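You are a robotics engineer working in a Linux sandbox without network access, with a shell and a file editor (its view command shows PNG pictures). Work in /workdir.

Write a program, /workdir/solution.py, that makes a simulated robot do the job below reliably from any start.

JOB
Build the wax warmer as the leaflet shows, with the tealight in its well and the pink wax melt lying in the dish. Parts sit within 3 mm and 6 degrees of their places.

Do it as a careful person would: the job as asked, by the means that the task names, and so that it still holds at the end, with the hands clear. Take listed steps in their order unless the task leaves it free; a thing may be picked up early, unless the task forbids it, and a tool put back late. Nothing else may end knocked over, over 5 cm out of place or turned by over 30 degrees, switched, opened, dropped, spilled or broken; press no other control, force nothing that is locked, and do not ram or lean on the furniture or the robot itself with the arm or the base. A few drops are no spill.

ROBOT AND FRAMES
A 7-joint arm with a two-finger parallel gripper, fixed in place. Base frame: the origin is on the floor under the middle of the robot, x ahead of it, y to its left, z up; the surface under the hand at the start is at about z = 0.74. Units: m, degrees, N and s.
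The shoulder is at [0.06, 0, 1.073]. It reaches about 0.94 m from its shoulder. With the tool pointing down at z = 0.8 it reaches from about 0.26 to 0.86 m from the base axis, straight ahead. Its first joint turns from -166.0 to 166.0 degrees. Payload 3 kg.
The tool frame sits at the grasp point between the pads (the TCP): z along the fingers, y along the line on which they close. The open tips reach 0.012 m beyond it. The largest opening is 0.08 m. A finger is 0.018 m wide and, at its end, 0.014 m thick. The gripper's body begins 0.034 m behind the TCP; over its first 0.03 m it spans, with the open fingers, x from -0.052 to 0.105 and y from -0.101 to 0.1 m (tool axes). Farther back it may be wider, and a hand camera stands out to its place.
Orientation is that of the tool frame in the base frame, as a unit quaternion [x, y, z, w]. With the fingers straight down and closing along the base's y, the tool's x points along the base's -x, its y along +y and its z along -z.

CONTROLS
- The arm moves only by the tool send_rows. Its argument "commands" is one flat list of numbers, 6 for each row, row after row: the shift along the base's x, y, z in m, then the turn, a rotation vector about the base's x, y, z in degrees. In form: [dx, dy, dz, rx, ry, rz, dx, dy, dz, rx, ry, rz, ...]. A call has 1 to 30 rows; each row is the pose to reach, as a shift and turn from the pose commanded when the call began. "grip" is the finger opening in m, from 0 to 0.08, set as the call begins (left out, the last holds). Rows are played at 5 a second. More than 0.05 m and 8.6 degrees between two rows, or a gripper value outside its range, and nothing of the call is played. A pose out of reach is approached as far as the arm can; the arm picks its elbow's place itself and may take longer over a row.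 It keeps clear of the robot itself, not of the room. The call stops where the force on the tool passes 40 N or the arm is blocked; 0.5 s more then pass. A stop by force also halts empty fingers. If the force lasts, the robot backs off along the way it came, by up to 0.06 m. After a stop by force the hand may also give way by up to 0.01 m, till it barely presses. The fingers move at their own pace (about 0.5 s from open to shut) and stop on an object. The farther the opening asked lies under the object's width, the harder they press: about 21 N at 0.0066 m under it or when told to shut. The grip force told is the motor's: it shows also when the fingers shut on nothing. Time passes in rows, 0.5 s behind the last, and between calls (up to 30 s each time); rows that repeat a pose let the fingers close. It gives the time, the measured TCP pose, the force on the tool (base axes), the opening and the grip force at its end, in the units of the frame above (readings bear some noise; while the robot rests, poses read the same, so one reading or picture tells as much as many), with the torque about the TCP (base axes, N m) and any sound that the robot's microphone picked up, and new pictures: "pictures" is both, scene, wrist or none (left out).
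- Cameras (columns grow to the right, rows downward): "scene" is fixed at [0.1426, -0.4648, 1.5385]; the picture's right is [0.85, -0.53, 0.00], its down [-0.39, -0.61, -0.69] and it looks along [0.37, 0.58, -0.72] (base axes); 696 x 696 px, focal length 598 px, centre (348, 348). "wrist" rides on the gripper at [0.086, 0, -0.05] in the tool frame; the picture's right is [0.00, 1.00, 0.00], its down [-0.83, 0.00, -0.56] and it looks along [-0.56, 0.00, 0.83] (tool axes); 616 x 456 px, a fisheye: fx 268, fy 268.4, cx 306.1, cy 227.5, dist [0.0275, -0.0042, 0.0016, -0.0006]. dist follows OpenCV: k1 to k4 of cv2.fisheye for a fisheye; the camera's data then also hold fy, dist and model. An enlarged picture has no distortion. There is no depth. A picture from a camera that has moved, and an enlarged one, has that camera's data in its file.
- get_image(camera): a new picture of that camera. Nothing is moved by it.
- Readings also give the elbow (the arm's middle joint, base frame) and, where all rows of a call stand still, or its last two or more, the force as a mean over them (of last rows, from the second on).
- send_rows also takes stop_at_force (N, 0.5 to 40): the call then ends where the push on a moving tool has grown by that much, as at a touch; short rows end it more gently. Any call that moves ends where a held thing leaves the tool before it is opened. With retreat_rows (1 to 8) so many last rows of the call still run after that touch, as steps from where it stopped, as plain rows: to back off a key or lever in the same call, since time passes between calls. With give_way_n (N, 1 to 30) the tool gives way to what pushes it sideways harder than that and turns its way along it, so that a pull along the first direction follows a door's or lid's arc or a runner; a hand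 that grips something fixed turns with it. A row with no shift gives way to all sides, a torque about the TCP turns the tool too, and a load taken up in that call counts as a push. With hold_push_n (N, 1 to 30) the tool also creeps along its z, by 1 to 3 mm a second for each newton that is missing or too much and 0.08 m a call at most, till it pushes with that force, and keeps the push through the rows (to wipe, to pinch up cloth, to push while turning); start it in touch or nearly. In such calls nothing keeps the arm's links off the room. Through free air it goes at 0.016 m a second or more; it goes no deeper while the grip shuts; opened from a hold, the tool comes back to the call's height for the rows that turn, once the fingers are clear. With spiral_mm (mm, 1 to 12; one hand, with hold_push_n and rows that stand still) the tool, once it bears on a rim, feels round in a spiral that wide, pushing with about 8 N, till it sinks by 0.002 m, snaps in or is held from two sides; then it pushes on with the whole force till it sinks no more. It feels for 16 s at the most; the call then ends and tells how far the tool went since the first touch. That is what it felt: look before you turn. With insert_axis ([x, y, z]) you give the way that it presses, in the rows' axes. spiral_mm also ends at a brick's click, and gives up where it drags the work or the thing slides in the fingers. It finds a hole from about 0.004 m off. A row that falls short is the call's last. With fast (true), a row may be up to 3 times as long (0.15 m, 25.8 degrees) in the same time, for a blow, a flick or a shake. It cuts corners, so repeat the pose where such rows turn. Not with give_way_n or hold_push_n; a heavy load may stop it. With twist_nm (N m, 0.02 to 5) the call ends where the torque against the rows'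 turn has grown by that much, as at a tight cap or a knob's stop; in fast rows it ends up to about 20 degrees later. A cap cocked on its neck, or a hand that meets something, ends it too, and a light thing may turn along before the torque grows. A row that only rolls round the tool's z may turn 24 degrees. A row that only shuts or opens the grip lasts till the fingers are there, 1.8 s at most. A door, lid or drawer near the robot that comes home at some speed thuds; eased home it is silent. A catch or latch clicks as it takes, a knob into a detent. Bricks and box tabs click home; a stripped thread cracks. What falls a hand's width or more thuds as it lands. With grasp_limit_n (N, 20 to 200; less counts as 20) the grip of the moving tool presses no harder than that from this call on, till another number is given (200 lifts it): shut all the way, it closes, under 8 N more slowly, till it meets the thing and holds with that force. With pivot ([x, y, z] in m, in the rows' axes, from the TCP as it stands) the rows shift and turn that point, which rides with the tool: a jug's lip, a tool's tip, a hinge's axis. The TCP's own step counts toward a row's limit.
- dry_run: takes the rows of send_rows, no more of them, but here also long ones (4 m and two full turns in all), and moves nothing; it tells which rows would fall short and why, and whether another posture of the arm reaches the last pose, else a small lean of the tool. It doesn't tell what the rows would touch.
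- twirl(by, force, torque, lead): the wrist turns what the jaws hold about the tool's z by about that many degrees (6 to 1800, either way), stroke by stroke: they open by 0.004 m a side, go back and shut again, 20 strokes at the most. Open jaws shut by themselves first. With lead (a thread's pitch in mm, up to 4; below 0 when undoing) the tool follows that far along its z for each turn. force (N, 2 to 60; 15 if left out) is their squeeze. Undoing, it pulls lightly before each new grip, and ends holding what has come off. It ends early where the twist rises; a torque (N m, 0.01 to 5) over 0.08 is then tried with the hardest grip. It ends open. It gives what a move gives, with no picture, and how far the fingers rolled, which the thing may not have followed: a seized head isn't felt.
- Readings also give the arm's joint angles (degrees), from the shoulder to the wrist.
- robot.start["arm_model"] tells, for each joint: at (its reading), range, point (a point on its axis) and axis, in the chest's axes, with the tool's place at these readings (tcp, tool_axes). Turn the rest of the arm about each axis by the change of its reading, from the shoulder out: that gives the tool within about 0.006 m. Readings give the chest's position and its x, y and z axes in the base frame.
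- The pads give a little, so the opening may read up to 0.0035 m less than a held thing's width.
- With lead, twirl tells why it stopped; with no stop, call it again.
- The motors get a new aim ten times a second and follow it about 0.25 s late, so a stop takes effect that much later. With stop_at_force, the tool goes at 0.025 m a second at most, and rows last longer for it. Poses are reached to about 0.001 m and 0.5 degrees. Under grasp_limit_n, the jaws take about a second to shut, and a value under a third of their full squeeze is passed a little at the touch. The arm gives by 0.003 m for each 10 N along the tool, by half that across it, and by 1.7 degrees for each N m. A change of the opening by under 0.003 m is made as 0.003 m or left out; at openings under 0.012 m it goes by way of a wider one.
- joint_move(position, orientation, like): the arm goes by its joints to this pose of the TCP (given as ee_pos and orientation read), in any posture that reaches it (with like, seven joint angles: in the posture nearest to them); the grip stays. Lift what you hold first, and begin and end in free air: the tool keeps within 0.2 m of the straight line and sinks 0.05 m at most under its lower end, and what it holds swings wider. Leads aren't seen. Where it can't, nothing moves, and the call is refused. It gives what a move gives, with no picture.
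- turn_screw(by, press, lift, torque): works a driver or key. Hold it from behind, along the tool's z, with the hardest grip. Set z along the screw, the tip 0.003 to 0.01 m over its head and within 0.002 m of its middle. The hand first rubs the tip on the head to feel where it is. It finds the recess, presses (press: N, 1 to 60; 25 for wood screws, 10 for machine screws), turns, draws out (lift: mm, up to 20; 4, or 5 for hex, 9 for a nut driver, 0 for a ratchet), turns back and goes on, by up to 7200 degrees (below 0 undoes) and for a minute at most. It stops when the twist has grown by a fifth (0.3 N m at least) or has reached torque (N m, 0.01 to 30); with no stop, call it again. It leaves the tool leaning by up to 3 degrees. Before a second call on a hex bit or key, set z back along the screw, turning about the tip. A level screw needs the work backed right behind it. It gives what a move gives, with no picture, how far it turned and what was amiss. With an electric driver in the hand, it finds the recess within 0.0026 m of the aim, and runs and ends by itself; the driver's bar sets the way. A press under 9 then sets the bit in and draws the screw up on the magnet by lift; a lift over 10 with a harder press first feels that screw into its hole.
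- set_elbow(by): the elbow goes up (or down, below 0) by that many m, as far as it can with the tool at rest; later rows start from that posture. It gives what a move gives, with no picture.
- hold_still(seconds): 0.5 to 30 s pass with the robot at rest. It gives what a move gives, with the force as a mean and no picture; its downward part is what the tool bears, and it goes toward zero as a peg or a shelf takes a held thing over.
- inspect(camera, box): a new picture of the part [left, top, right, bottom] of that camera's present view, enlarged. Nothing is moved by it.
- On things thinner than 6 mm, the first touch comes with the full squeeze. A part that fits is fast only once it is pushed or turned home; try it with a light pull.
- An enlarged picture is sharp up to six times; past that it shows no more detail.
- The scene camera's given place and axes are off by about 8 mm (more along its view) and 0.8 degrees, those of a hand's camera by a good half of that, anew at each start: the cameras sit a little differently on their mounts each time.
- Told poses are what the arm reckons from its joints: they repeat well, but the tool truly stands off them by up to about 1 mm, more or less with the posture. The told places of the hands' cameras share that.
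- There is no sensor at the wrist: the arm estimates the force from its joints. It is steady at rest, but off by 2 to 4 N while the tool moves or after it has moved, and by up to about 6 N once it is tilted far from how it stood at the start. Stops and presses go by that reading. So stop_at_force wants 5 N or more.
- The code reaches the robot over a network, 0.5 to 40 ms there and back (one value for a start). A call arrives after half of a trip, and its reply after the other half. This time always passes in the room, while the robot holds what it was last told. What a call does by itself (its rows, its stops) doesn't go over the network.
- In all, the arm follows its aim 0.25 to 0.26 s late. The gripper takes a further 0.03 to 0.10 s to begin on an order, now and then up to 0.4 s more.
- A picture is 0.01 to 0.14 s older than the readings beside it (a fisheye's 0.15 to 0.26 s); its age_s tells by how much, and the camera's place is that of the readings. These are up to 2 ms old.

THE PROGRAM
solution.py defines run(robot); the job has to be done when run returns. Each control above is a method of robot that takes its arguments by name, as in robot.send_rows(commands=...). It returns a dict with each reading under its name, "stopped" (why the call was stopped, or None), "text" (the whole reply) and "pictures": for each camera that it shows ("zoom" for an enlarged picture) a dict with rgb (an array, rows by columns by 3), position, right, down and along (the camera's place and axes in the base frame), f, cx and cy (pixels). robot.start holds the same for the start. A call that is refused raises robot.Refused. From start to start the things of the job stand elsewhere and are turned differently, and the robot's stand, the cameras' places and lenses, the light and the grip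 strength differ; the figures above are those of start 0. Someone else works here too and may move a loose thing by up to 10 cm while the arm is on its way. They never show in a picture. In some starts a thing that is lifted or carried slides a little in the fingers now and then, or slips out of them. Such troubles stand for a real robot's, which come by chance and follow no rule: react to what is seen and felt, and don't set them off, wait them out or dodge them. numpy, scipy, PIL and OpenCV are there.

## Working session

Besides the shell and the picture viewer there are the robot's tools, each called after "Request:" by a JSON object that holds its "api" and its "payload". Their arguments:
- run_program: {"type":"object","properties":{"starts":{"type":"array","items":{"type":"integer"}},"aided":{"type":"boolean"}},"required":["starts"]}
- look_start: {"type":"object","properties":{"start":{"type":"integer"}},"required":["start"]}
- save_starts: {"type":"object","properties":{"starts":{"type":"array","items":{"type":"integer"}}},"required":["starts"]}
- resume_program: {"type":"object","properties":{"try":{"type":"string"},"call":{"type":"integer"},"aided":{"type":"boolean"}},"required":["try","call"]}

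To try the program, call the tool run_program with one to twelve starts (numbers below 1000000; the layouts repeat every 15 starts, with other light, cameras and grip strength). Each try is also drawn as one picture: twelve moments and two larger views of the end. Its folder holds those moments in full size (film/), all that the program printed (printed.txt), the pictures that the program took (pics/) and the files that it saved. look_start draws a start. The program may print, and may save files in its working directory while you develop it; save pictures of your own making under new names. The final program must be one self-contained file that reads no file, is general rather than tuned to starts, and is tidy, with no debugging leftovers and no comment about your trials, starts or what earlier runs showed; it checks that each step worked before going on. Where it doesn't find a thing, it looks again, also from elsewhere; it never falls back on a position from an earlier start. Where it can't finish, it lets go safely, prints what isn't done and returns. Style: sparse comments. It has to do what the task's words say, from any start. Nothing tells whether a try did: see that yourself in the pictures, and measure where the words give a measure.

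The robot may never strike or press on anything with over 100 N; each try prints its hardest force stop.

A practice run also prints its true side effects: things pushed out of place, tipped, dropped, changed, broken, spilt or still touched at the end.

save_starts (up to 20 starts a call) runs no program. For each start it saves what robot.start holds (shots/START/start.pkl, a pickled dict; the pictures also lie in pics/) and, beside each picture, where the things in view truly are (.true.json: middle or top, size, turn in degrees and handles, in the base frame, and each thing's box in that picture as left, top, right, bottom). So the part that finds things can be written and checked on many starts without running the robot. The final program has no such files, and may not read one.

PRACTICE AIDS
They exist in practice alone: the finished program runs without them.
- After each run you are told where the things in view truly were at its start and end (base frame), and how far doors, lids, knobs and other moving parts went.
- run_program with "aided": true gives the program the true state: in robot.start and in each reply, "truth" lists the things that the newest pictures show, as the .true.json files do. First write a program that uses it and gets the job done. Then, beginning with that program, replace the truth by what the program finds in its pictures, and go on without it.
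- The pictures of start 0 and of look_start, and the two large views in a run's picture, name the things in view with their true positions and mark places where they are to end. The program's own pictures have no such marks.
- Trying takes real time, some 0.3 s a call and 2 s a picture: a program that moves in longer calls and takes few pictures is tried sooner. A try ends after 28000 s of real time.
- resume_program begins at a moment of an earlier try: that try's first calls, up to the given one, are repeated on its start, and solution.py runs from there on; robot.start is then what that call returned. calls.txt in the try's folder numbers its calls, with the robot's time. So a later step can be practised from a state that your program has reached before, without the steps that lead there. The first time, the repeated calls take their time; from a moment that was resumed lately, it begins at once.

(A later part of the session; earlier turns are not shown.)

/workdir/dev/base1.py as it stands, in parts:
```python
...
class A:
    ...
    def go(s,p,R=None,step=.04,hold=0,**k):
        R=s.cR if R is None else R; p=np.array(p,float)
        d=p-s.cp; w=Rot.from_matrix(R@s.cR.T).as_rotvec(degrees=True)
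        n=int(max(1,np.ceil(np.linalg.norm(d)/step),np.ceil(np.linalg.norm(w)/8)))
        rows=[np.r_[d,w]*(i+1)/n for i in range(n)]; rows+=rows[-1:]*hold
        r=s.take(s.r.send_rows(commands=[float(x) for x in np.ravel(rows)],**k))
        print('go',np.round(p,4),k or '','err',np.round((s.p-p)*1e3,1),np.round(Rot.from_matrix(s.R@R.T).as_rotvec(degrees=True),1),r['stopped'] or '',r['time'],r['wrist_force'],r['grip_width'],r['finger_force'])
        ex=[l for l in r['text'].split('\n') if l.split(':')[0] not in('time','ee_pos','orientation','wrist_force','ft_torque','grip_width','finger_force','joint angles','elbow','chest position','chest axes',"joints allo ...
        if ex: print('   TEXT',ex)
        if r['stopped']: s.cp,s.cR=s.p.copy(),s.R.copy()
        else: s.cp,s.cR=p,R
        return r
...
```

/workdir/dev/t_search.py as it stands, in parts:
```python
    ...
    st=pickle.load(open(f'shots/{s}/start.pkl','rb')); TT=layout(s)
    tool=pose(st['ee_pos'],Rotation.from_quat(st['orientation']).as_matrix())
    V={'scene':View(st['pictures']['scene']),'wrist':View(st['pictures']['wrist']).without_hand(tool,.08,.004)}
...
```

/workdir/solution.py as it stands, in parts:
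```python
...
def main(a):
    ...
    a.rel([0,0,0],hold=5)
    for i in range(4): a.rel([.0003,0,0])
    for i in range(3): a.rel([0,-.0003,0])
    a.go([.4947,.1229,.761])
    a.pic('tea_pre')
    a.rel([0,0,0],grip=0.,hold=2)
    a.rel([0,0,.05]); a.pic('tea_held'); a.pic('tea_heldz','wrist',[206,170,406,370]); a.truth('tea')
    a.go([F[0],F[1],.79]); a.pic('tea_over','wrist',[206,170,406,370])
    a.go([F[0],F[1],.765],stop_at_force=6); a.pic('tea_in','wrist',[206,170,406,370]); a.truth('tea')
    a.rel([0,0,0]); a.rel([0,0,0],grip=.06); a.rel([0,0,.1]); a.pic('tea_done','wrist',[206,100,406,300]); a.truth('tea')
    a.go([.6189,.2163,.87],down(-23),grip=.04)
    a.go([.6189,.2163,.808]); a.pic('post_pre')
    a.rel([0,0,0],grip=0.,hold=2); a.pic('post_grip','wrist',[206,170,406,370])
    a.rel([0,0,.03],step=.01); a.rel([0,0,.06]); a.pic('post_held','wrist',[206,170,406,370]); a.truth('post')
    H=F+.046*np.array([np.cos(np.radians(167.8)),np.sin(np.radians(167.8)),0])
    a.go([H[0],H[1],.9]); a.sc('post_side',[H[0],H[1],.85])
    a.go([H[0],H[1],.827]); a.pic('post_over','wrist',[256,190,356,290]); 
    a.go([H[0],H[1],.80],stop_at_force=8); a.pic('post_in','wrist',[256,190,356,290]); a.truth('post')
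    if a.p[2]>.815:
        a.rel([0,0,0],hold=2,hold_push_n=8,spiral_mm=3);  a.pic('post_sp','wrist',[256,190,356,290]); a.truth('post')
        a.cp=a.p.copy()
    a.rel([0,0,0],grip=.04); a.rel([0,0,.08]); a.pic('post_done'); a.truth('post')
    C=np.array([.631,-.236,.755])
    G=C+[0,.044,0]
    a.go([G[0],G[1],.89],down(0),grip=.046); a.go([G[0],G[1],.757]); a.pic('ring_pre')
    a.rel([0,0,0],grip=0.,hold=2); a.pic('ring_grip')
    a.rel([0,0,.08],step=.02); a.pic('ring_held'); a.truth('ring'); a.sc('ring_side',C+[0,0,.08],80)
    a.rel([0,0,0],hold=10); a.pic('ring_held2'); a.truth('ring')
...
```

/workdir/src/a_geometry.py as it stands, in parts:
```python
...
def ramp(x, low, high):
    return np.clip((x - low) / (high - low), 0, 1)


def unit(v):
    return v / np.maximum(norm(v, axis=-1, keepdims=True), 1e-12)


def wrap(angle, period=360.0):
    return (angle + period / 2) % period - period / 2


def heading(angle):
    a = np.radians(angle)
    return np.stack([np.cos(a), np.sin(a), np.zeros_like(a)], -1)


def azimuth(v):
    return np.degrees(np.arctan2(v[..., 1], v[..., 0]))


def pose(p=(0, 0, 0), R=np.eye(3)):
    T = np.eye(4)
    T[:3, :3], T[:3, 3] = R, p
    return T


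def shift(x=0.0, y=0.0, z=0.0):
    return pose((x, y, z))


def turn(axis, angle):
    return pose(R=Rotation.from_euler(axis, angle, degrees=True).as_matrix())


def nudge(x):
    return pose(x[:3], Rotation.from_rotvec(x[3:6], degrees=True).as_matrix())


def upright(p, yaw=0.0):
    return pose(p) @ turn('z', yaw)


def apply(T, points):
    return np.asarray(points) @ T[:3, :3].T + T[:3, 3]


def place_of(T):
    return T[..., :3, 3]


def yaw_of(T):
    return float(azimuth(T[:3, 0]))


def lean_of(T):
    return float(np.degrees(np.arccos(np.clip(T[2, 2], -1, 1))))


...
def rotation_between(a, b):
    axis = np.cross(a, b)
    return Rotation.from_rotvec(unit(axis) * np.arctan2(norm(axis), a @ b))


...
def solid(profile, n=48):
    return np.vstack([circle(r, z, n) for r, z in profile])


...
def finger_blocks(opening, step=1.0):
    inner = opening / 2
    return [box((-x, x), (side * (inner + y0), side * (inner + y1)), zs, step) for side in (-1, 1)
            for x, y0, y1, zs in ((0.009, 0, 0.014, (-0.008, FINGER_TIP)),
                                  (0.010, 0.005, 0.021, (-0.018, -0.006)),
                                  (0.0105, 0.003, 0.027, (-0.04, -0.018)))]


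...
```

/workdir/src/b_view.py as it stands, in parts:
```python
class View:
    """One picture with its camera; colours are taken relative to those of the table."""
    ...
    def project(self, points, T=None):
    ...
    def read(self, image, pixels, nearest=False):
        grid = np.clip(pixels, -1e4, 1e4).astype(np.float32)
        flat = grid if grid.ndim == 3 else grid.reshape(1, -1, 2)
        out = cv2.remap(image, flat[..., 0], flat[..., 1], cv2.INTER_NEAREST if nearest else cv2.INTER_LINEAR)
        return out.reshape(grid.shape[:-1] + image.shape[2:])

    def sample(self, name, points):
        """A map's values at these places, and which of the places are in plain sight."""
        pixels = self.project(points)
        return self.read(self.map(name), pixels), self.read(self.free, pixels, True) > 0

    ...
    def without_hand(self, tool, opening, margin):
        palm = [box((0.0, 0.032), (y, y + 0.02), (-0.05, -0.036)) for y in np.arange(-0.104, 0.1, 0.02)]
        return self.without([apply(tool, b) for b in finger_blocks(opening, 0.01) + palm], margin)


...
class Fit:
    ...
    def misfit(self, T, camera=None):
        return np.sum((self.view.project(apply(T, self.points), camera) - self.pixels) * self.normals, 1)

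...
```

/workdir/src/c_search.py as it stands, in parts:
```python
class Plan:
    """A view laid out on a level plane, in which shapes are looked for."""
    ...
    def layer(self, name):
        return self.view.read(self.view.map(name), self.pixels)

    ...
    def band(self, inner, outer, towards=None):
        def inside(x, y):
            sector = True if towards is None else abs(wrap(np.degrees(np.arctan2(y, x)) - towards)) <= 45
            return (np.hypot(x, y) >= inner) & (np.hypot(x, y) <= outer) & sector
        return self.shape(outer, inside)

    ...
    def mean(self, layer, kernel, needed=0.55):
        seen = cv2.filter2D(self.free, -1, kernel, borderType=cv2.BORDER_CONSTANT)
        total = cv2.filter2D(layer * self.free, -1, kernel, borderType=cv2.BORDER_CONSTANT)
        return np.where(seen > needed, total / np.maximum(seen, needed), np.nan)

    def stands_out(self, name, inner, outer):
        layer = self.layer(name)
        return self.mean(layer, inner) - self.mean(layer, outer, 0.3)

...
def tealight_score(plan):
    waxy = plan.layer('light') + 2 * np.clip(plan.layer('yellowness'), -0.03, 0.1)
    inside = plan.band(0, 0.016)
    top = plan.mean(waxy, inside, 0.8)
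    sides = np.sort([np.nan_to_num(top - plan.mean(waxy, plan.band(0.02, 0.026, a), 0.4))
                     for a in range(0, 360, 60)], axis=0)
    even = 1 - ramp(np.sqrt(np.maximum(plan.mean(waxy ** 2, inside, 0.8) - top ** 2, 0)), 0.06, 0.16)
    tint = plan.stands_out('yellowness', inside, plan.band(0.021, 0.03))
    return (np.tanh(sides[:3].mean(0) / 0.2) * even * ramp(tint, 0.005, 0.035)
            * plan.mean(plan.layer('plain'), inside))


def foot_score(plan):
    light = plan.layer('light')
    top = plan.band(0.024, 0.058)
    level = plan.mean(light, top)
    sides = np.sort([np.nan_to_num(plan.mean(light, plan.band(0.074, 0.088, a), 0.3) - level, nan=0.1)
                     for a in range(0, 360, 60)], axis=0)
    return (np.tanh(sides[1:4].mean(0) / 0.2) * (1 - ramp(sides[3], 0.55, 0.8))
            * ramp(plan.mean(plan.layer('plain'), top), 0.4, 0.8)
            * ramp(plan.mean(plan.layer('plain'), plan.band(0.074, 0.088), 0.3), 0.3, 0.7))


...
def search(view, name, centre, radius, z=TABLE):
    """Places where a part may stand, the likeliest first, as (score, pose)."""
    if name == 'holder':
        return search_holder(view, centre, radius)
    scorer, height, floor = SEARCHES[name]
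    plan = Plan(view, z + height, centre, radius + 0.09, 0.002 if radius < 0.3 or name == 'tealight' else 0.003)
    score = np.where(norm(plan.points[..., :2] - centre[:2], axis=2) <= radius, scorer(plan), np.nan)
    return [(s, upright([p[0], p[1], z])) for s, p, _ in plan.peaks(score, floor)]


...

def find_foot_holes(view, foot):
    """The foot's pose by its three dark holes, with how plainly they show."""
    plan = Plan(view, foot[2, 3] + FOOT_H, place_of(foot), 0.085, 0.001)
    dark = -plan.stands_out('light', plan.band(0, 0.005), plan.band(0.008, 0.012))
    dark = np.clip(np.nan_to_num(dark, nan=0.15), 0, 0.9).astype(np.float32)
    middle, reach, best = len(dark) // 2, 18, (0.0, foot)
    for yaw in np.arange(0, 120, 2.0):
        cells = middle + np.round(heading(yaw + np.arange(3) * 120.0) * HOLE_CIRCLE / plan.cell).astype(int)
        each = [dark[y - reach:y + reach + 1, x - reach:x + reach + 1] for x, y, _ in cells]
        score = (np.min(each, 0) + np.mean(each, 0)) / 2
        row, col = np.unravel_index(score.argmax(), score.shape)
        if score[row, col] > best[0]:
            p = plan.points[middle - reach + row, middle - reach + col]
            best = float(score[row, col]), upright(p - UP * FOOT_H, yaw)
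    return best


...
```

View /workdir/a.png

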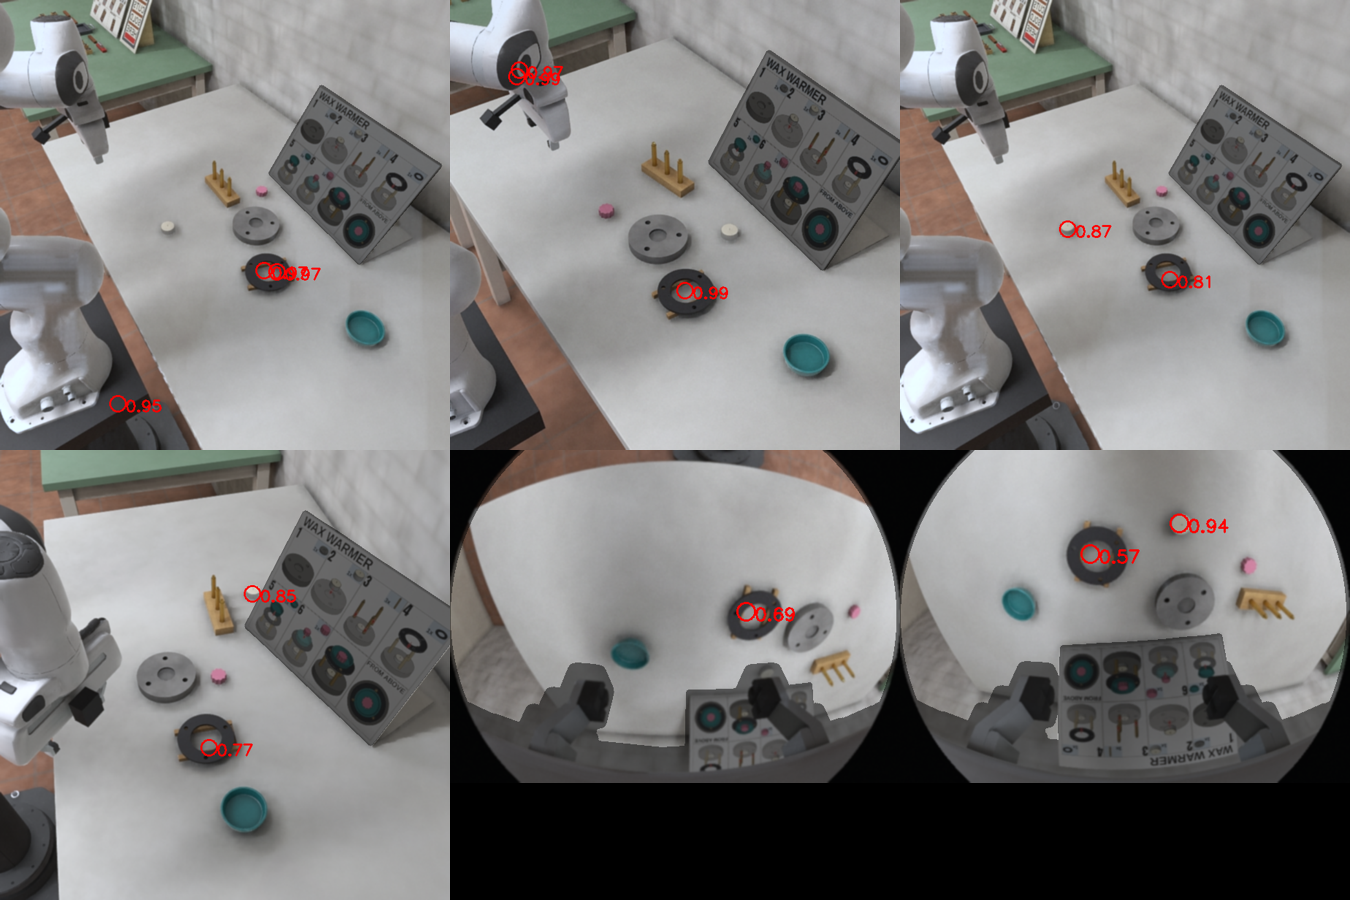

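```bash
cd /workdir; python3 - <<'E'
import re
s=open('src/c_search.py').read()
s=s.replace("""    return (np.tanh(sides[:3].mean(0) / 0.2) * even * ramp(tint, 0.005, 0.035)
            * plan.mean(plan.layer('plain'), inside))""","""    lighter = plan.stands_out('light', inside, plan.band(0.07, 0.085))
    return (np.tanh(sides[:3].mean(0) / 0.2) * even * ramp(tint, 0.005, 0.035) * ramp(lighter, -0.1, 0.03)
            * plan.mean(plan.layer('plain'), inside)
            * (1 - ramp(plan.mean(plan.layer('black'), plan.band(0.03, 0.05), 0.2), 0.3, 0.55)))""")
s=s.replace("""            * ramp(plan.mean(plan.layer('plain'), top), 0.4, 0.8)
""","""            * ramp(plan.mean(plan.layer('plain'), top), 0.4, 0.8)
            * (1 - ramp(plan.mean(plan.layer('black'), plan.band(0, 0.075)), 0.15, 0.3))
""")
s=s.replace("""    score = np.where(norm(plan.points[..., :2] - centre[:2], axis=2) <= radius, scorer(plan), np.nan)
""","""    score = np.where(norm(plan.points[..., :2] - centre[:2], axis=2) <= radius, scorer(plan), np.nan)
""")
s=s.replace("""def find_foot_holes(view, foot):
    \"\"\"The foot's pose by its three dark holes, with how plainly they show.\"\"\"
    plan = Plan(view, foot[2, 3] + FOOT_H, place_of(foot), 0.085, 0.001)
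    dark = -plan.stands_out('light', plan.band(0, 0.005), plan.band(0.008, 0.012))
    dark = np.clip(np.nan_to_num(dark, nan=0.15), 0, 0.9).astype(np.float32)
""","""def find_foot_holes(view, foot, posts=False):
    \"\"\"The foot's pose by its three holes, dark or with posts in them, with how plainly they show.\"\"\"
    plan = Plan(view, foot[2, 3] + FOOT_H, place_of(foot), 0.085, 0.001)
    dark = -plan.stands_out('light', plan.band(0, 0.005), plan.band(0.008, 0.012))
    dark = np.clip(np.nan_to_num(dark, nan=0.15), 0, 0.9).astype(np.float32)
    if posts:
        dark = np.maximum(dark, standing_posts(plan, POST_H - HOLE_DEPTH))
""")
s=s.replace("""def find_foot_holes(""","""def standing_posts(plan, height):
    \"\"\"How much it looks as if a post rose from each place of the plan.\"\"\"
    rays = plan.points - plan.view.eye
    side, ahead = unit(np.cross(rays, UP)), unit(rays * [1, 1, 0])

    def brass(offset):
        value, seen = plan.view.sample('brass', plan.points + offset)
        return np.where(seen, value, 0.3)
    shaft = np.mean([brass(UP * z + side * s) for z in np.linspace(0, height - 0.012, 5) for s in (-0.003, 0.003)], 0)
    beyond = np.mean([brass(-ahead * 0.01), brass(UP * height + ahead * 0.007)], 0)
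    return (0.9 * shaft - 0.45 * beyond).astype(np.float32)


def find_foot_holes(""")
s+='''
def scan(view, model, guess, frame, ranges, count=3):
    """The poses on a grid of shifts and turns in the frame that best suit the model's edges."""
    grid = np.stack(np.meshgrid(*ranges), -1).reshape(-1, 6)
    moves = np.tile(np.eye(4), (len(grid), 1, 1))
    moves[:, :3, 3], moves[:, :3, :3] = grid[:, :3], Rotation.from_rotvec(grid[:, 3:], degrees=True).as_matrix()
    poses = frame @ moves @ inv(frame) @ guess
    score = np.zeros(len(poses))
    for points, _, out, name in model(apply(inv(guess), view.eye)):
        if view.map(name).ndim == 2 and len(points):
            every = slice(None, None, 1 + len(points) // 70)
            (inner, seen), (outer, also_seen) = (
                view.sample(name, (points + d * out)[every] @ poses[:, :3, :3].swapaxes(1, 2) + poses[:, None, :3, 3])
                for d in (-0.0015, 0.0015))
            score += (np.tanh((inner - outer) / 0.15) * (seen & also_seen)).sum(1)
    return poses[np.argsort(-score)[:count]]

'''
open('src/c_search.py','w').write(s)
E
cat > src/d_arm.py <<'E'

class Trouble(Exception):
    """A step did not work; it may be tried again."""


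class Dropped(Trouble):
    pass


DOWN = pose(R=np.diag([-1.0, 1.0, -1.0]))


def tilted(tilt):
    """The tool pointing down; a positive tilt lowers the camera's side."""
    return turn('y', -tilt) @ DOWN


def tip_depth(tilt):
    return FINGER_TIP * np.cos(np.radians(tilt)) + 0.009 * abs(np.sin(np.radians(tilt)))


def spun(angles):
    return np.array([turn('z', a) for a in angles])


def turn_size(A, B):
    return np.degrees(np.arccos(np.clip((np.sum(A[..., :3, :3] * B[..., :3, :3], (-2, -1)) - 1) / 2, -1, 1)))


class Arm:
    def __init__(self, robot):
        self.robot = robot
        self.note(robot.start)
        self.aim = self.tool
        self.least_width = None
        model = robot.start['arm_model']
        points, axes = np.array(model['point']), np.array(model['axis'])
        self.shoulder = np.array(robot.start['chest position']) + points[0]
        self.upper, self.fore = norm(points[3] - points[0]), norm(points[4] - points[3])
        self.crook = np.arccos(unit(points[4] - points[3]) @ unit(axes[4]))
        to_tool = np.array(model['tcp']) - points[4]
        self.drop = to_tool @ model['tool_axes'][2]
        self.offset = np.sqrt(to_tool @ to_tool - self.drop ** 2)
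        self.roll_range = model['range'][6]

    def note(self, reading):
        self.reading = reading
        self.tool = pose(reading['ee_pos'], Rotation.from_quat(reading['orientation']).as_matrix())
        self.opening = reading['grip_width']

    def posture(self, tools):
        """With the elbow up: how stretched the arm is, and about the angles of its last three joints."""
        z = tools[..., :3, 2]
        knuckle = place_of(tools) - z * self.drop
        outward = unit((knuckle - self.shoulder) * [1, 1, 0])
        forearm = outward
        for _ in range(5):
            back = -unit(forearm - z * np.sum(forearm * z, -1, keepdims=True))
            span = knuckle + back * self.offset - self.shoulder
            length = norm(span, axis=-1, keepdims=True)
            along = span / length
            below = unit(along * along[..., 2:] - UP)
            cosine = (length ** 2 + self.fore ** 2 - self.upper ** 2) / (2 * length * self.fore)
            angle = np.arccos(np.clip(cosine, -1, 1)) + self.crook
            forearm = along * np.cos(angle) + below * np.sin(angle)
        bend = unit(z - forearm * np.sum(forearm * z, -1, keepdims=True))
        swivel = np.degrees(np.arccos(np.clip(np.sum(bend * (below * np.cos(angle) - along * np.sin(angle)), -1), -1, 1)))
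        flex = np.degrees(np.arccos(np.clip(np.sum(forearm * z, -1), -1, 1)))
        x = tools[..., :3, 0]
        roll = np.degrees(np.arctan2(np.sum(np.cross(back, x) * z, -1), np.sum(back * x, -1)))
        middle = np.mean(self.roll_range)
        return length[..., 0] / (self.upper + self.fore), swivel, flex, middle + wrap(roll - middle)

    def strain(self, tools):
        """How awkward these poses are for the arm; infinite where it cannot take them."""
        stretch, swivel, flex, roll = self.posture(tools)
        spare = np.minimum(roll - self.roll_range[0], self.roll_range[1] - roll)
        cost = (6 * ramp(stretch, 0.955, 0.993) ** 2 + 3 * (1 - ramp(spare, 8, 35)) + abs(roll) / 200
                + 3 * (1 - ramp(flex, 5, 18)) + 3 * ramp(swivel, 50, 130))
        return np.where((stretch < 0.993) & (stretch > 0.4) & (spare > 8) & (swivel < 130), cost, np.inf)

    def line(self, start, goal):
        """Closely spaced poses to the goal, turning the way that the last joint allows."""
        swings = [rotation_between(-UP, T[:3, 2]) for T in (start, goal)]
        yaws = [azimuth(-s.inv().apply(T[:3, 0])) for s, T in zip(swings, (start, goal))]
        stretch, _, _, rolls = self.posture(np.array([start, goal]))
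        swept = wrap(azimuth(place_of(goal) - self.shoulder) - azimuth(place_of(start) - self.shoulder))
        expected = swept - (rolls[1] - rolls[0])
        spin = wrap(yaws[1] - yaws[0])
        if abs(spin) > 25:
            spin = expected + wrap(spin - expected)
        a, b = (s.as_rotvec() for s in swings)
        n = int(np.ceil(max(gap(start, goal) / 0.01, (abs(spin) + np.degrees(norm(b - a))) / 4, 1)))
        t = np.arange(1, n + 1)[:, None] / n
        poses = np.tile(np.eye(4), (n, 1, 1))
        poses[:, :3, 3] = place_of(start) + t * (place_of(goal) - place_of(start))
        poses[:, :3, :3] = (Rotation.from_rotvec(a + t * (b - a))
                            * Rotation.from_euler('z', yaws[0] + t * spin, degrees=True)).as_matrix() @ DOWN[:3, :3]
        return poses

    def send(self, poses, **options):
        """Plays these poses as rows; tells whether the call ran to its end."""
        start, poses = self.aim, np.asarray(poses)
        turns = Rotation.from_matrix(poses[:, :3, :3] @ start[:3, :3].T).as_rotvec(degrees=True)
        rows = np.c_[place_of(poses) - place_of(start), turns]
        self.note(self.robot.send_rows(commands=[round(float(v), 6) for v in rows.ravel()], **options))
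        stopped = self.reading['stopped']
        self.aim = poses[-1]
        way = place_of(self.aim) - place_of(start)
        if stopped and "row's line" in stopped and turn_size(start, self.aim) < 1:
            along = unit(way) * ((place_of(self.tool) - place_of(start)) @ unit(way))
            self.aim = pose(place_of(start) + along, start[:3, :3])
        elif stopped or 'hold_push_n' in options or gap(self.tool, self.aim) > 0.004:
            self.aim = self.tool
        if self.least_width is not None and self.opening < self.least_width:
            self.least_width = None
            raise Dropped('it slipped out of the fingers')
        return not stopped

    def follow(self, path, speed=0.2, **options):
        """Goes along closely spaced poses, starting and ending gently."""
        path = np.concatenate([self.aim[None], path])
        moves = norm(np.diff(place_of(path), axis=0), axis=1) / (speed / 5)
        turns = turn_size(path[1:], path[:-1]) / min(8.0, 50 * speed)
        done = np.r_[0, np.cumsum(np.maximum(np.maximum(moves, turns), 1e-6))]
        n = int(np.ceil(done[-1])) + (2 if done[-1] > 1.5 else 0)
        pace = np.minimum(1, np.minimum(np.arange(1, n + 1), np.arange(n, 0, -1)) / 2.0)
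        rows = []
        for mark in np.cumsum(pace) / pace.sum() * done[-1]:
            i = min(np.searchsorted(done, mark), len(done) - 1)
            part = (mark - done[i - 1]) / (done[i] - done[i - 1])
            step = inv(path[i - 1]) @ path[i]
            turned = Rotation.from_matrix(step[:3, :3]).as_rotvec(degrees=True)
            rows.append(path[i - 1] @ nudge(np.r_[place_of(step), turned] * part))
        if 'stop_at_force' not in options:
            rows += rows[-1:] * 2
        while rows:
            swept = np.cumsum(turn_size(np.array(rows), np.array([self.aim] + rows[:-1])))
            count = min(30, max(1, int(np.searchsorted(swept, 120))))
            if not self.send(rows[:count], **options):
                return False
            rows = rows[count:]
        return True

    def move(self, goal, speed=0.1, **options):
        if not self.follow(self.line(self.aim, goal), speed, **options):
            raise Trouble('the arm was stopped: ' + self.reading['stopped'])

    def feel(self, goal, force=7.0):
        """Goes slowly towards the goal, up to a touch; tells how far short it ended."""
        self.follow(self.line(self.aim, goal), 0.05, stop_at_force=force)
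        way = place_of(goal) - place_of(self.aim)
        return float(norm(way))

    def rise(self, height, speed=0.1):
        self.move(shift(z=height) @ self.aim, speed)

    def rest(self, rows=2, **options):
        self.send([self.aim] * rows, **options)

    def open(self, opening):
        self.least_width = None
        self.rest(2, grip=float(np.clip(opening, 0, 0.08)))

    def shut(self):
        self.rest(4, grip=0.0)


def kind(name):
    return name.rstrip('123')


def body_of(name, T, n=24):
    if name == 'holder':
        x, y, z = HOLDER_SIZE
        return apply(T, box((-x / 2, x / 2), (-y / 2, y / 2), (0, z)))
    return apply(T, solid(PROFILES[kind(name)], n))


HAND = np.vstack([
    box((-0.03, 0.03), (-0.101, 0.101), (-0.05, -0.036), 0.01),
    box((-0.032, 0.032), (-0.104, 0.104), (-0.125, -0.06), 0.03),
    box((-0.052, -0.035), (-0.03, 0.03), (-0.1, -0.045), 0.015),
    apply(shift(0.0935, 0, -0.0605) @ turn('y', -34), box((-0.016, 0.016), (-0.016, 0.016), (-0.014, 0.014), 0.011)),
    np.linspace([0.08, 0, -0.075], [0.045, 0, -0.11], 4),
    solid([(0.05, -0.13), (0.06, -0.17), (0.09, -0.2), (0.09, -0.27)], 12),
])


class World:
    """Where things stand, and how much room they leave the hand."""

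    def __init__(self):
        self.poses, self.parents = {}, {}
        self.leaflet = None
        self.held = None

    def put(self, name, T):
        if name in self.poses:
            change = T @ inv(self.poses[name])
            for child in [c for c, parent in self.parents.items() if parent == name]:
                self.poses[child] = change @ self.poses[child]
        self.poses[name] = T

    def attach(self, name, T, parent):
        self.poses[name], self.parents[name] = T, parent

    def forget(self, name):
        self.poses.pop(name, None)
        self.parents.pop(name, None)

    def columns(self):
        """Upright cylinders that enclose the things: name, x, y, radius, top."""
        for name, T in self.poses.items():
            if name == 'rest':
                yield name, T[0, 3], T[1, 3], 0.07, TABLE + REST_H
            elif name == 'holder':
                for p in apply(T, np.linspace([-0.054, 0, 0], [0.054, 0, 0], 5)):
                    yield name, p[0], p[1], 0.028, TABLE + HOLDER_SIZE[2]
            elif kind(name) == 'post' and lean_of(T) > 8:
                for p in apply(T, np.linspace(0.005, POST_H - 0.005, 8)[:, None] * UP):
                    yield name, p[0], p[1], POST_R + 0.001, p[2] + POST_R
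            else:
                body = body_of(name, T)
                middle = body.mean(0)
                yield name, middle[0], middle[1], norm((body - middle)[:, :2], axis=1).max(), body[:, 2].max()

    def room(self, tools, opening, touching=(), load=True):
        """Least distance from the hand to anything; fingers and load may meet the things named in touching."""
        near = finger_blocks(opening, 0.009)
        if self.held and load:
            near.append(body_of(*self.held))
        local = np.vstack([HAND] + near).astype(np.float32)
        tools = np.asarray(tools, np.float32)
        points = local @ tools[:, :3, :3].swapaxes(1, 2) + tools[:, None, :3, 3]

        def checked(name):
            return points[:, :len(HAND)] if name in touching else points
        room = checked('table')[..., 2].min(1) - TABLE
        low, high = points.min((0, 1)), points.max((0, 1))
        for name, x, y, radius, top in self.columns():
            if max(low[0] - x, x - high[0], low[1] - y, y - high[1]) - radius < 0.05 and low[2] - top < 0.05:
                p = checked(name)
                beside = np.hypot(p[..., 0] - x, p[..., 1] - y) - radius
                room = np.minimum(room, np.maximum(beside, p[..., 2] - top).min(1))
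        if self.leaflet is not None:
            p = apply(inv(self.leaflet).astype(np.float32), points)
            c, s, _ = heading(LEAFLET_LEAN)
            outside = np.max([p[..., 2] * c - p[..., 1] * s, abs(p[..., 0]) - LEAFLET_W / 2,
                              p[..., 1] - LEAFLET_DEPTH, p[..., 2] - LEAFLET_L * s], 0)
            room = np.minimum(room, outside.min(1) - 0.004)
        return np.minimum(room, 0.05)

E
cat > src/e_eyes.py <<'E'

class Eyes:
    """The cameras, with the correction of the hand camera's mount."""

    def __init__(self, robot, arm):
        self.robot, self.arm = robot, arm
        self.lens = View(robot.start['pictures']['wrist'])
        self.told_mount = inv(arm.tool) @ self.lens.told
        self.mount = np.eye(4)
        self.margin = 0.004
        self.table_colour = None

    def view(self, picture):
        view = View(picture, self.mount, self.table_colour)
        return view.without_hand(self.arm.tool, self.arm.opening, self.margin)

    def wide(self):
        return self.view(self.robot.get_image(camera='wrist')['pictures']['wrist'])

    def scene(self):
        return View(self.robot.get_image(camera='scene')['pictures']['scene'])

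    def close_up(self, points, margin=0.008):
        camera = self.arm.tool @ self.told_mount @ self.mount
        pixels = self.lens.project(points, camera)
        border = margin * self.lens.focal[0] / norm(np.mean(points, 0) - place_of(camera))
        middle = (pixels.min(0) + pixels.max(0)) / 2
        half = np.maximum(np.ptp(pixels, axis=0) / 2 + border, 55)
        low, high = np.maximum(middle - half, 0), np.minimum(middle + half, self.lens.size)
        corner = np.maximum(abs(low - self.lens.centre), abs(high - self.lens.centre))
        if np.any(high - low < 50) or norm(corner) > 0.95 * self.lens.focal[0]:
            return self.wide()
        reply = self.robot.inspect(camera='wrist', box=[int(v) for v in np.r_[low, high]])
        return self.view(reply['pictures']['zoom'])

    def calibrate(self, fits):
        """Finds the mount under which several views of the foot agree; gives the foot's pose."""
        foot = upright(np.r_[fits[-1].T[:2, 3], TABLE], yaw_of(fits[-1].T))
        spread = np.r_[[0.004] * 3, [0.6] * 3, 0.02, 0.02, 0.0005, 5.0, np.tile([0.0004] * 3 + [0.08] * 3, len(fits))]

        def unpack(u):
            x = u * spread
            return nudge(x[:6]), foot @ upright(x[6:9], x[9]), x[10:].reshape(-1, 6)

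        def errors(u):
            mount, T, slack = unpack(u)
            out = [u]
            for fit, s in zip(fits, slack):
                same = T @ turn('z', 120 * round(wrap(yaw_of(fit.T) - yaw_of(T)) / 120))
                error = fit.misfit(same @ nudge(s), fit.view.told @ mount)[fit.inliers]
                out.append(error / (0.4 * np.sqrt(len(error) / 30)))
            return np.concatenate(out)
        result = least_squares(errors, np.zeros(len(spread)))
        self.mount, foot, slack = unpack(result.x)
        self.margin = 0.0012
        return foot, float(abs(slack[:, :3]).max())

E
python3 dev/t_search.py 15 45 | tail -14
```

```text
('dish', 'scene') found 30 of 30 true [0.51 0.93 1.  ] false [(0.9, 16), (0.46, 27)] missed []
('dish', 'wrist') found 26 of 30 true [0.46 0.99 1.  ] false [] missed 
('foot', 'scene') found 30 of 30 true [0.16 0.22 0.9 ] false [(0.3, 31), (0.25, 19), (0.22, 28), (0.22, 17)] missed []
('foot', 'wrist') found 29 of 30 true [0.15 0.2  0.9 ] false [(0.25, 18), (0.16, 16), (0.16, 31), (0.11, 26)] missed 
('holder', 'scene') found 30 of 30 true [0.76 0.76 0.99] false [] missed []
('holder', 'wrist') found 30 of 30 true [0.69 0.7  0.95] false [(0.73, 18)] missed 
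('melt', 'scene') found 29 of 30 true [0.99 1.   1.  ] false [(0.94, 31)] missed [31]
('melt', 'wrist') found 29 of 30 true [0.96 0.98 1.  ] false [] missed 
('ring', 'scene') found 30 of 30 true [0.65 0.66 0.99] false [(0.47, 34), (0.46, 40)] missed []
('ring', 'wrist') found 29 of 30 true [0.7  0.77 1.  ] false [] missed 
('tealight', 'scene') found 29 of 30 true [0.32 0.65 0.98] false [(0.78, 31)] missed [31]
('tealight', 'wrist') found 21 of 30 true [0.72 0.78 0.97] false [] missed 
131.08700919151306
```

```bash
cd /workdir; ls -la . src dev runs; wc -l src/*; cat src/a_geometry.py
```

```text
.:
total 14320
drwxr-xr-x  8 agent agent    4096 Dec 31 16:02 .
drwxr-xr-x 22 root  root     4096 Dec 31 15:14 ..
-rw-r--r--  1 agent agent  977327 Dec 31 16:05 a.png
-rw-r--r--  1 agent agent 2437965 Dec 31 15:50 b.png
drwxr-xr-x  2 agent agent    4096 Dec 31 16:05 dev
-rw-r--r--  1 agent agent     176 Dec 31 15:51 e7.npy
-rw-r--r--  1 agent agent 3687867 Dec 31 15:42 m0.png
-rw-r--r--  1 agent agent 3787436 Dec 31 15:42 m1.png
-rw-r--r--  1 agent agent 3712780 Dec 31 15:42 m2.png
drwxr-xr-x  2 agent agent    4096 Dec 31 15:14 pics
drwxr-xr-x  5 agent agent    4096 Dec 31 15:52 runs
drwxr-xr-x 57 agent agent    4096 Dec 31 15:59 shots
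-rw-r--r--  1 agent agent     489 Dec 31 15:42 show_truth.py
-rw-r--r--  1 agent agent    5136 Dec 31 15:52 solution.py
drwxr-xr-x  2 agent agent    4096 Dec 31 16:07 src
drwxr-xr-x  3 agent agent    4096 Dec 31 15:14 start0

dev:
total 52
drwxr-xr-x 2 agent agent 4096 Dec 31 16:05 .
drwxr-xr-x 8 agent agent 4096 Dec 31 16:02 ..
-rw-r--r-- 1 agent agent 1685 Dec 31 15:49 base0.py
-rw-r--r-- 1 agent agent 2412 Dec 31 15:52 base1.py
-rw-r--r-- 1 agent agent 1205 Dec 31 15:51 cal0.py
-rw-r--r-- 1 agent agent 2137 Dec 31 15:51 cal1.py
-rw-r--r-- 1 agent agent 2072 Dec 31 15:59 col.py
-rw-r--r-- 1 agent agent 1818 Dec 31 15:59 leaf0.py
-rw-r--r-- 1 agent agent 1220 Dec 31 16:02 lib.py
-rw-r--r-- 1 agent agent  571 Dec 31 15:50 mont.py
-rw-r--r-- 1 agent agent  797 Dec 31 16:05 t2.py
-rw-r--r-- 1 agent agent 1737 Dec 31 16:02 t_search.py
-rw-r--r-- 1 agent agent 2661 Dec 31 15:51 vis0.py

runs:
total 20
drwxr-xr-x 5 agent agent 4096 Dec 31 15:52 .
drwxr-xr-x 8 agent agent 4096 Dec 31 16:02 ..
drwxr-xr-x 4 agent agent 4096 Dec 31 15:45 002_start7
drwxr-xr-x 4 agent agent 4096 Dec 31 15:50 003_start7
drwxr-xr-x 4 agent agent 4096 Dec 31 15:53 004_start7

src:
total 52
drwxr-xr-x 2 agent agent  4096 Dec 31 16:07 .
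drwxr-xr-x 8 agent agent  4096 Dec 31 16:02 ..
-rw-r--r-- 1 agent agent  4010 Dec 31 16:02 a_geometry.py
-rw-r--r-- 1 agent agent 12234 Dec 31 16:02 b_view.py
-rw-r--r-- 1 agent agent 11246 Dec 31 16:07 c_search.py
-rw-r--r-- 1 agent agent 11721 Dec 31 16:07 d_arm.py
-rw-r--r-- 1 agent agent  2621 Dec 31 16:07 e_eyes.py
  135 src/a_geometry.py
  256 src/b_view.py
  226 src/c_search.py
  253 src/d_arm.py
   57 src/e_eyes.py
  927 total
"""Builds the wax warmer: tealight, three posts, ring, dish, wax melt, in the leaflet's order."""
import copy

import cv2
import numpy as np
from numpy.linalg import inv, norm
from scipy.optimize import least_squares, minimize
from scipy.spatial.transform import Rotation

# Lengths are in m, angles in degrees. A part's frame sits in the middle of its underside, z up.
TABLE = 0.74
FOOT_R, FOOT_H, WELL_R, WELL_DEPTH = 0.065, 0.022, 0.0196, 0.006
HOLE_CIRCLE, HOLE_R, HOLE_DEPTH = 0.046, 0.0061, 0.015
POST_R, POST_SHOULDER, POST_H = 0.006, 0.076, 0.085
RING_R, RING_BORE, RING_H, RING_HOLE_R, REST_H = 0.057, 0.0317, 0.006, 0.0044, 0.012
TEALIGHT_R, TEALIGHT_H, WAX_R = 0.019, 0.016, 0.0182
MELT_R, MELT_H = 0.017, 0.017
DISH_R, DISH_H, DISH_SEAT, DISH_FLOOR, DISH_FLARE = 0.0412, 0.029, 0.005, 0.008, 15.0
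HOLDER_SIZE, HOLDER_PITCH, HOLDER_DEPTH = (0.14, 0.045, 0.022), 0.045, 0.016
LEAFLET_W, LEAFLET_L, LEAFLET_LEAN, LEAFLET_DEPTH = 0.42, 0.305, 60.0, 0.2
FINGER_TIP = 0.012
UP = np.array([0.0, 0.0, 1.0])

# Outer shapes as (radius, height) pairs.
PROFILES = {
    'foot': [(FOOT_R, 0), (FOOT_R, FOOT_H)],
    'tealight': [(TEALIGHT_R, 0), (TEALIGHT_R, TEALIGHT_H)],
    'post': [(POST_R, 0), (POST_R, POST_SHOULDER), (0.004, 0.082), (0.0023, POST_H)],
    'ring': [(RING_R, 0), (RING_R, RING_H)],
    'dish': [(0.031, 0), (0.036, 0.008), (DISH_R, DISH_H - 0.001)],
    'melt': [(MELT_R, 0), (MELT_R, MELT_H)],
}


def ramp(x, low, high):
    return np.clip((x - low) / (high - low), 0, 1)


def unit(v):
    return v / np.maximum(norm(v, axis=-1, keepdims=True), 1e-12)


def wrap(angle, period=360.0):
    return (angle + period / 2) % period - period / 2


def heading(angle):
    a = np.radians(angle)
    return np.stack([np.cos(a), np.sin(a), np.zeros_like(a)], -1)


def azimuth(v):
    return np.degrees(np.arctan2(v[..., 1], v[..., 0]))


def pose(p=(0, 0, 0), R=np.eye(3)):
    T = np.eye(4)
    T[:3, :3], T[:3, 3] = R, p
    return T


def shift(x=0.0, y=0.0, z=0.0):
    return pose((x, y, z))


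def turn(axis, angle):
    return pose(R=Rotation.from_euler(axis, angle, degrees=True).as_matrix())


def nudge(x):
    return pose(x[:3], Rotation.from_rotvec(x[3:6], degrees=True).as_matrix())


def upright(p, yaw=0.0):
    return pose(p) @ turn('z', yaw)


def apply(T, points):
    return np.asarray(points) @ T[:3, :3].T + T[:3, 3]


def place_of(T):
    return T[..., :3, 3]


def yaw_of(T):
    return float(azimuth(T[:3, 0]))


def lean_of(T):
    return float(np.degrees(np.arccos(np.clip(T[2, 2], -1, 1))))


def gap(A, B):
    return float(norm(place_of(A) - place_of(B)))


def rotation_between(a, b):
    axis = np.cross(a, b)
    return Rotation.from_rotvec(unit(axis) * np.arctan2(norm(axis), a @ b))


def circle(radius, z, n=48):
    return heading(np.arange(n) * 360.0 / n) * radius + UP * z


def solid(profile, n=48):
    return np.vstack([circle(r, z, n) for r, z in profile])


def box(xs, ys, zs, step=1.0):
    """Points on the faces of a box."""
    axes = [np.linspace(a, b, int(np.ceil(abs(b - a) / step)) + 1) for a, b in (xs, ys, zs)]
    points = np.stack(np.meshgrid(*axes), -1).reshape(-1, 3)
    return points[np.any((points == points.min(0)) | (points == points.max(0)), axis=1)]


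def hole_places(z):
    return heading(np.arange(3) * 120.0) * HOLE_CIRCLE + UP * z


def finger_blocks(opening, step=1.0):
    inner = opening / 2
    return [box((-x, x), (side * (inner + y0), side * (inner + y1)), zs, step) for side in (-1, 1)
            for x, y0, y1, zs in ((0.009, 0, 0.014, (-0.008, FINGER_TIP)),
                                  (0.010, 0.005, 0.021, (-0.018, -0.006)),
                                  (0.0105, 0.003, 0.027, (-0.04, -0.018)))]


def leaflet_points(u, s):
    """Places on the printed face, in the frame at the middle of its lower edge (y points back)."""
    u, s = np.broadcast_arrays(np.asarray(u, float), np.asarray(s, float))
    lean = np.radians(LEAFLET_LEAN)
    return np.stack([u, s * np.cos(lean), s * np.sin(lean)], -1)
```

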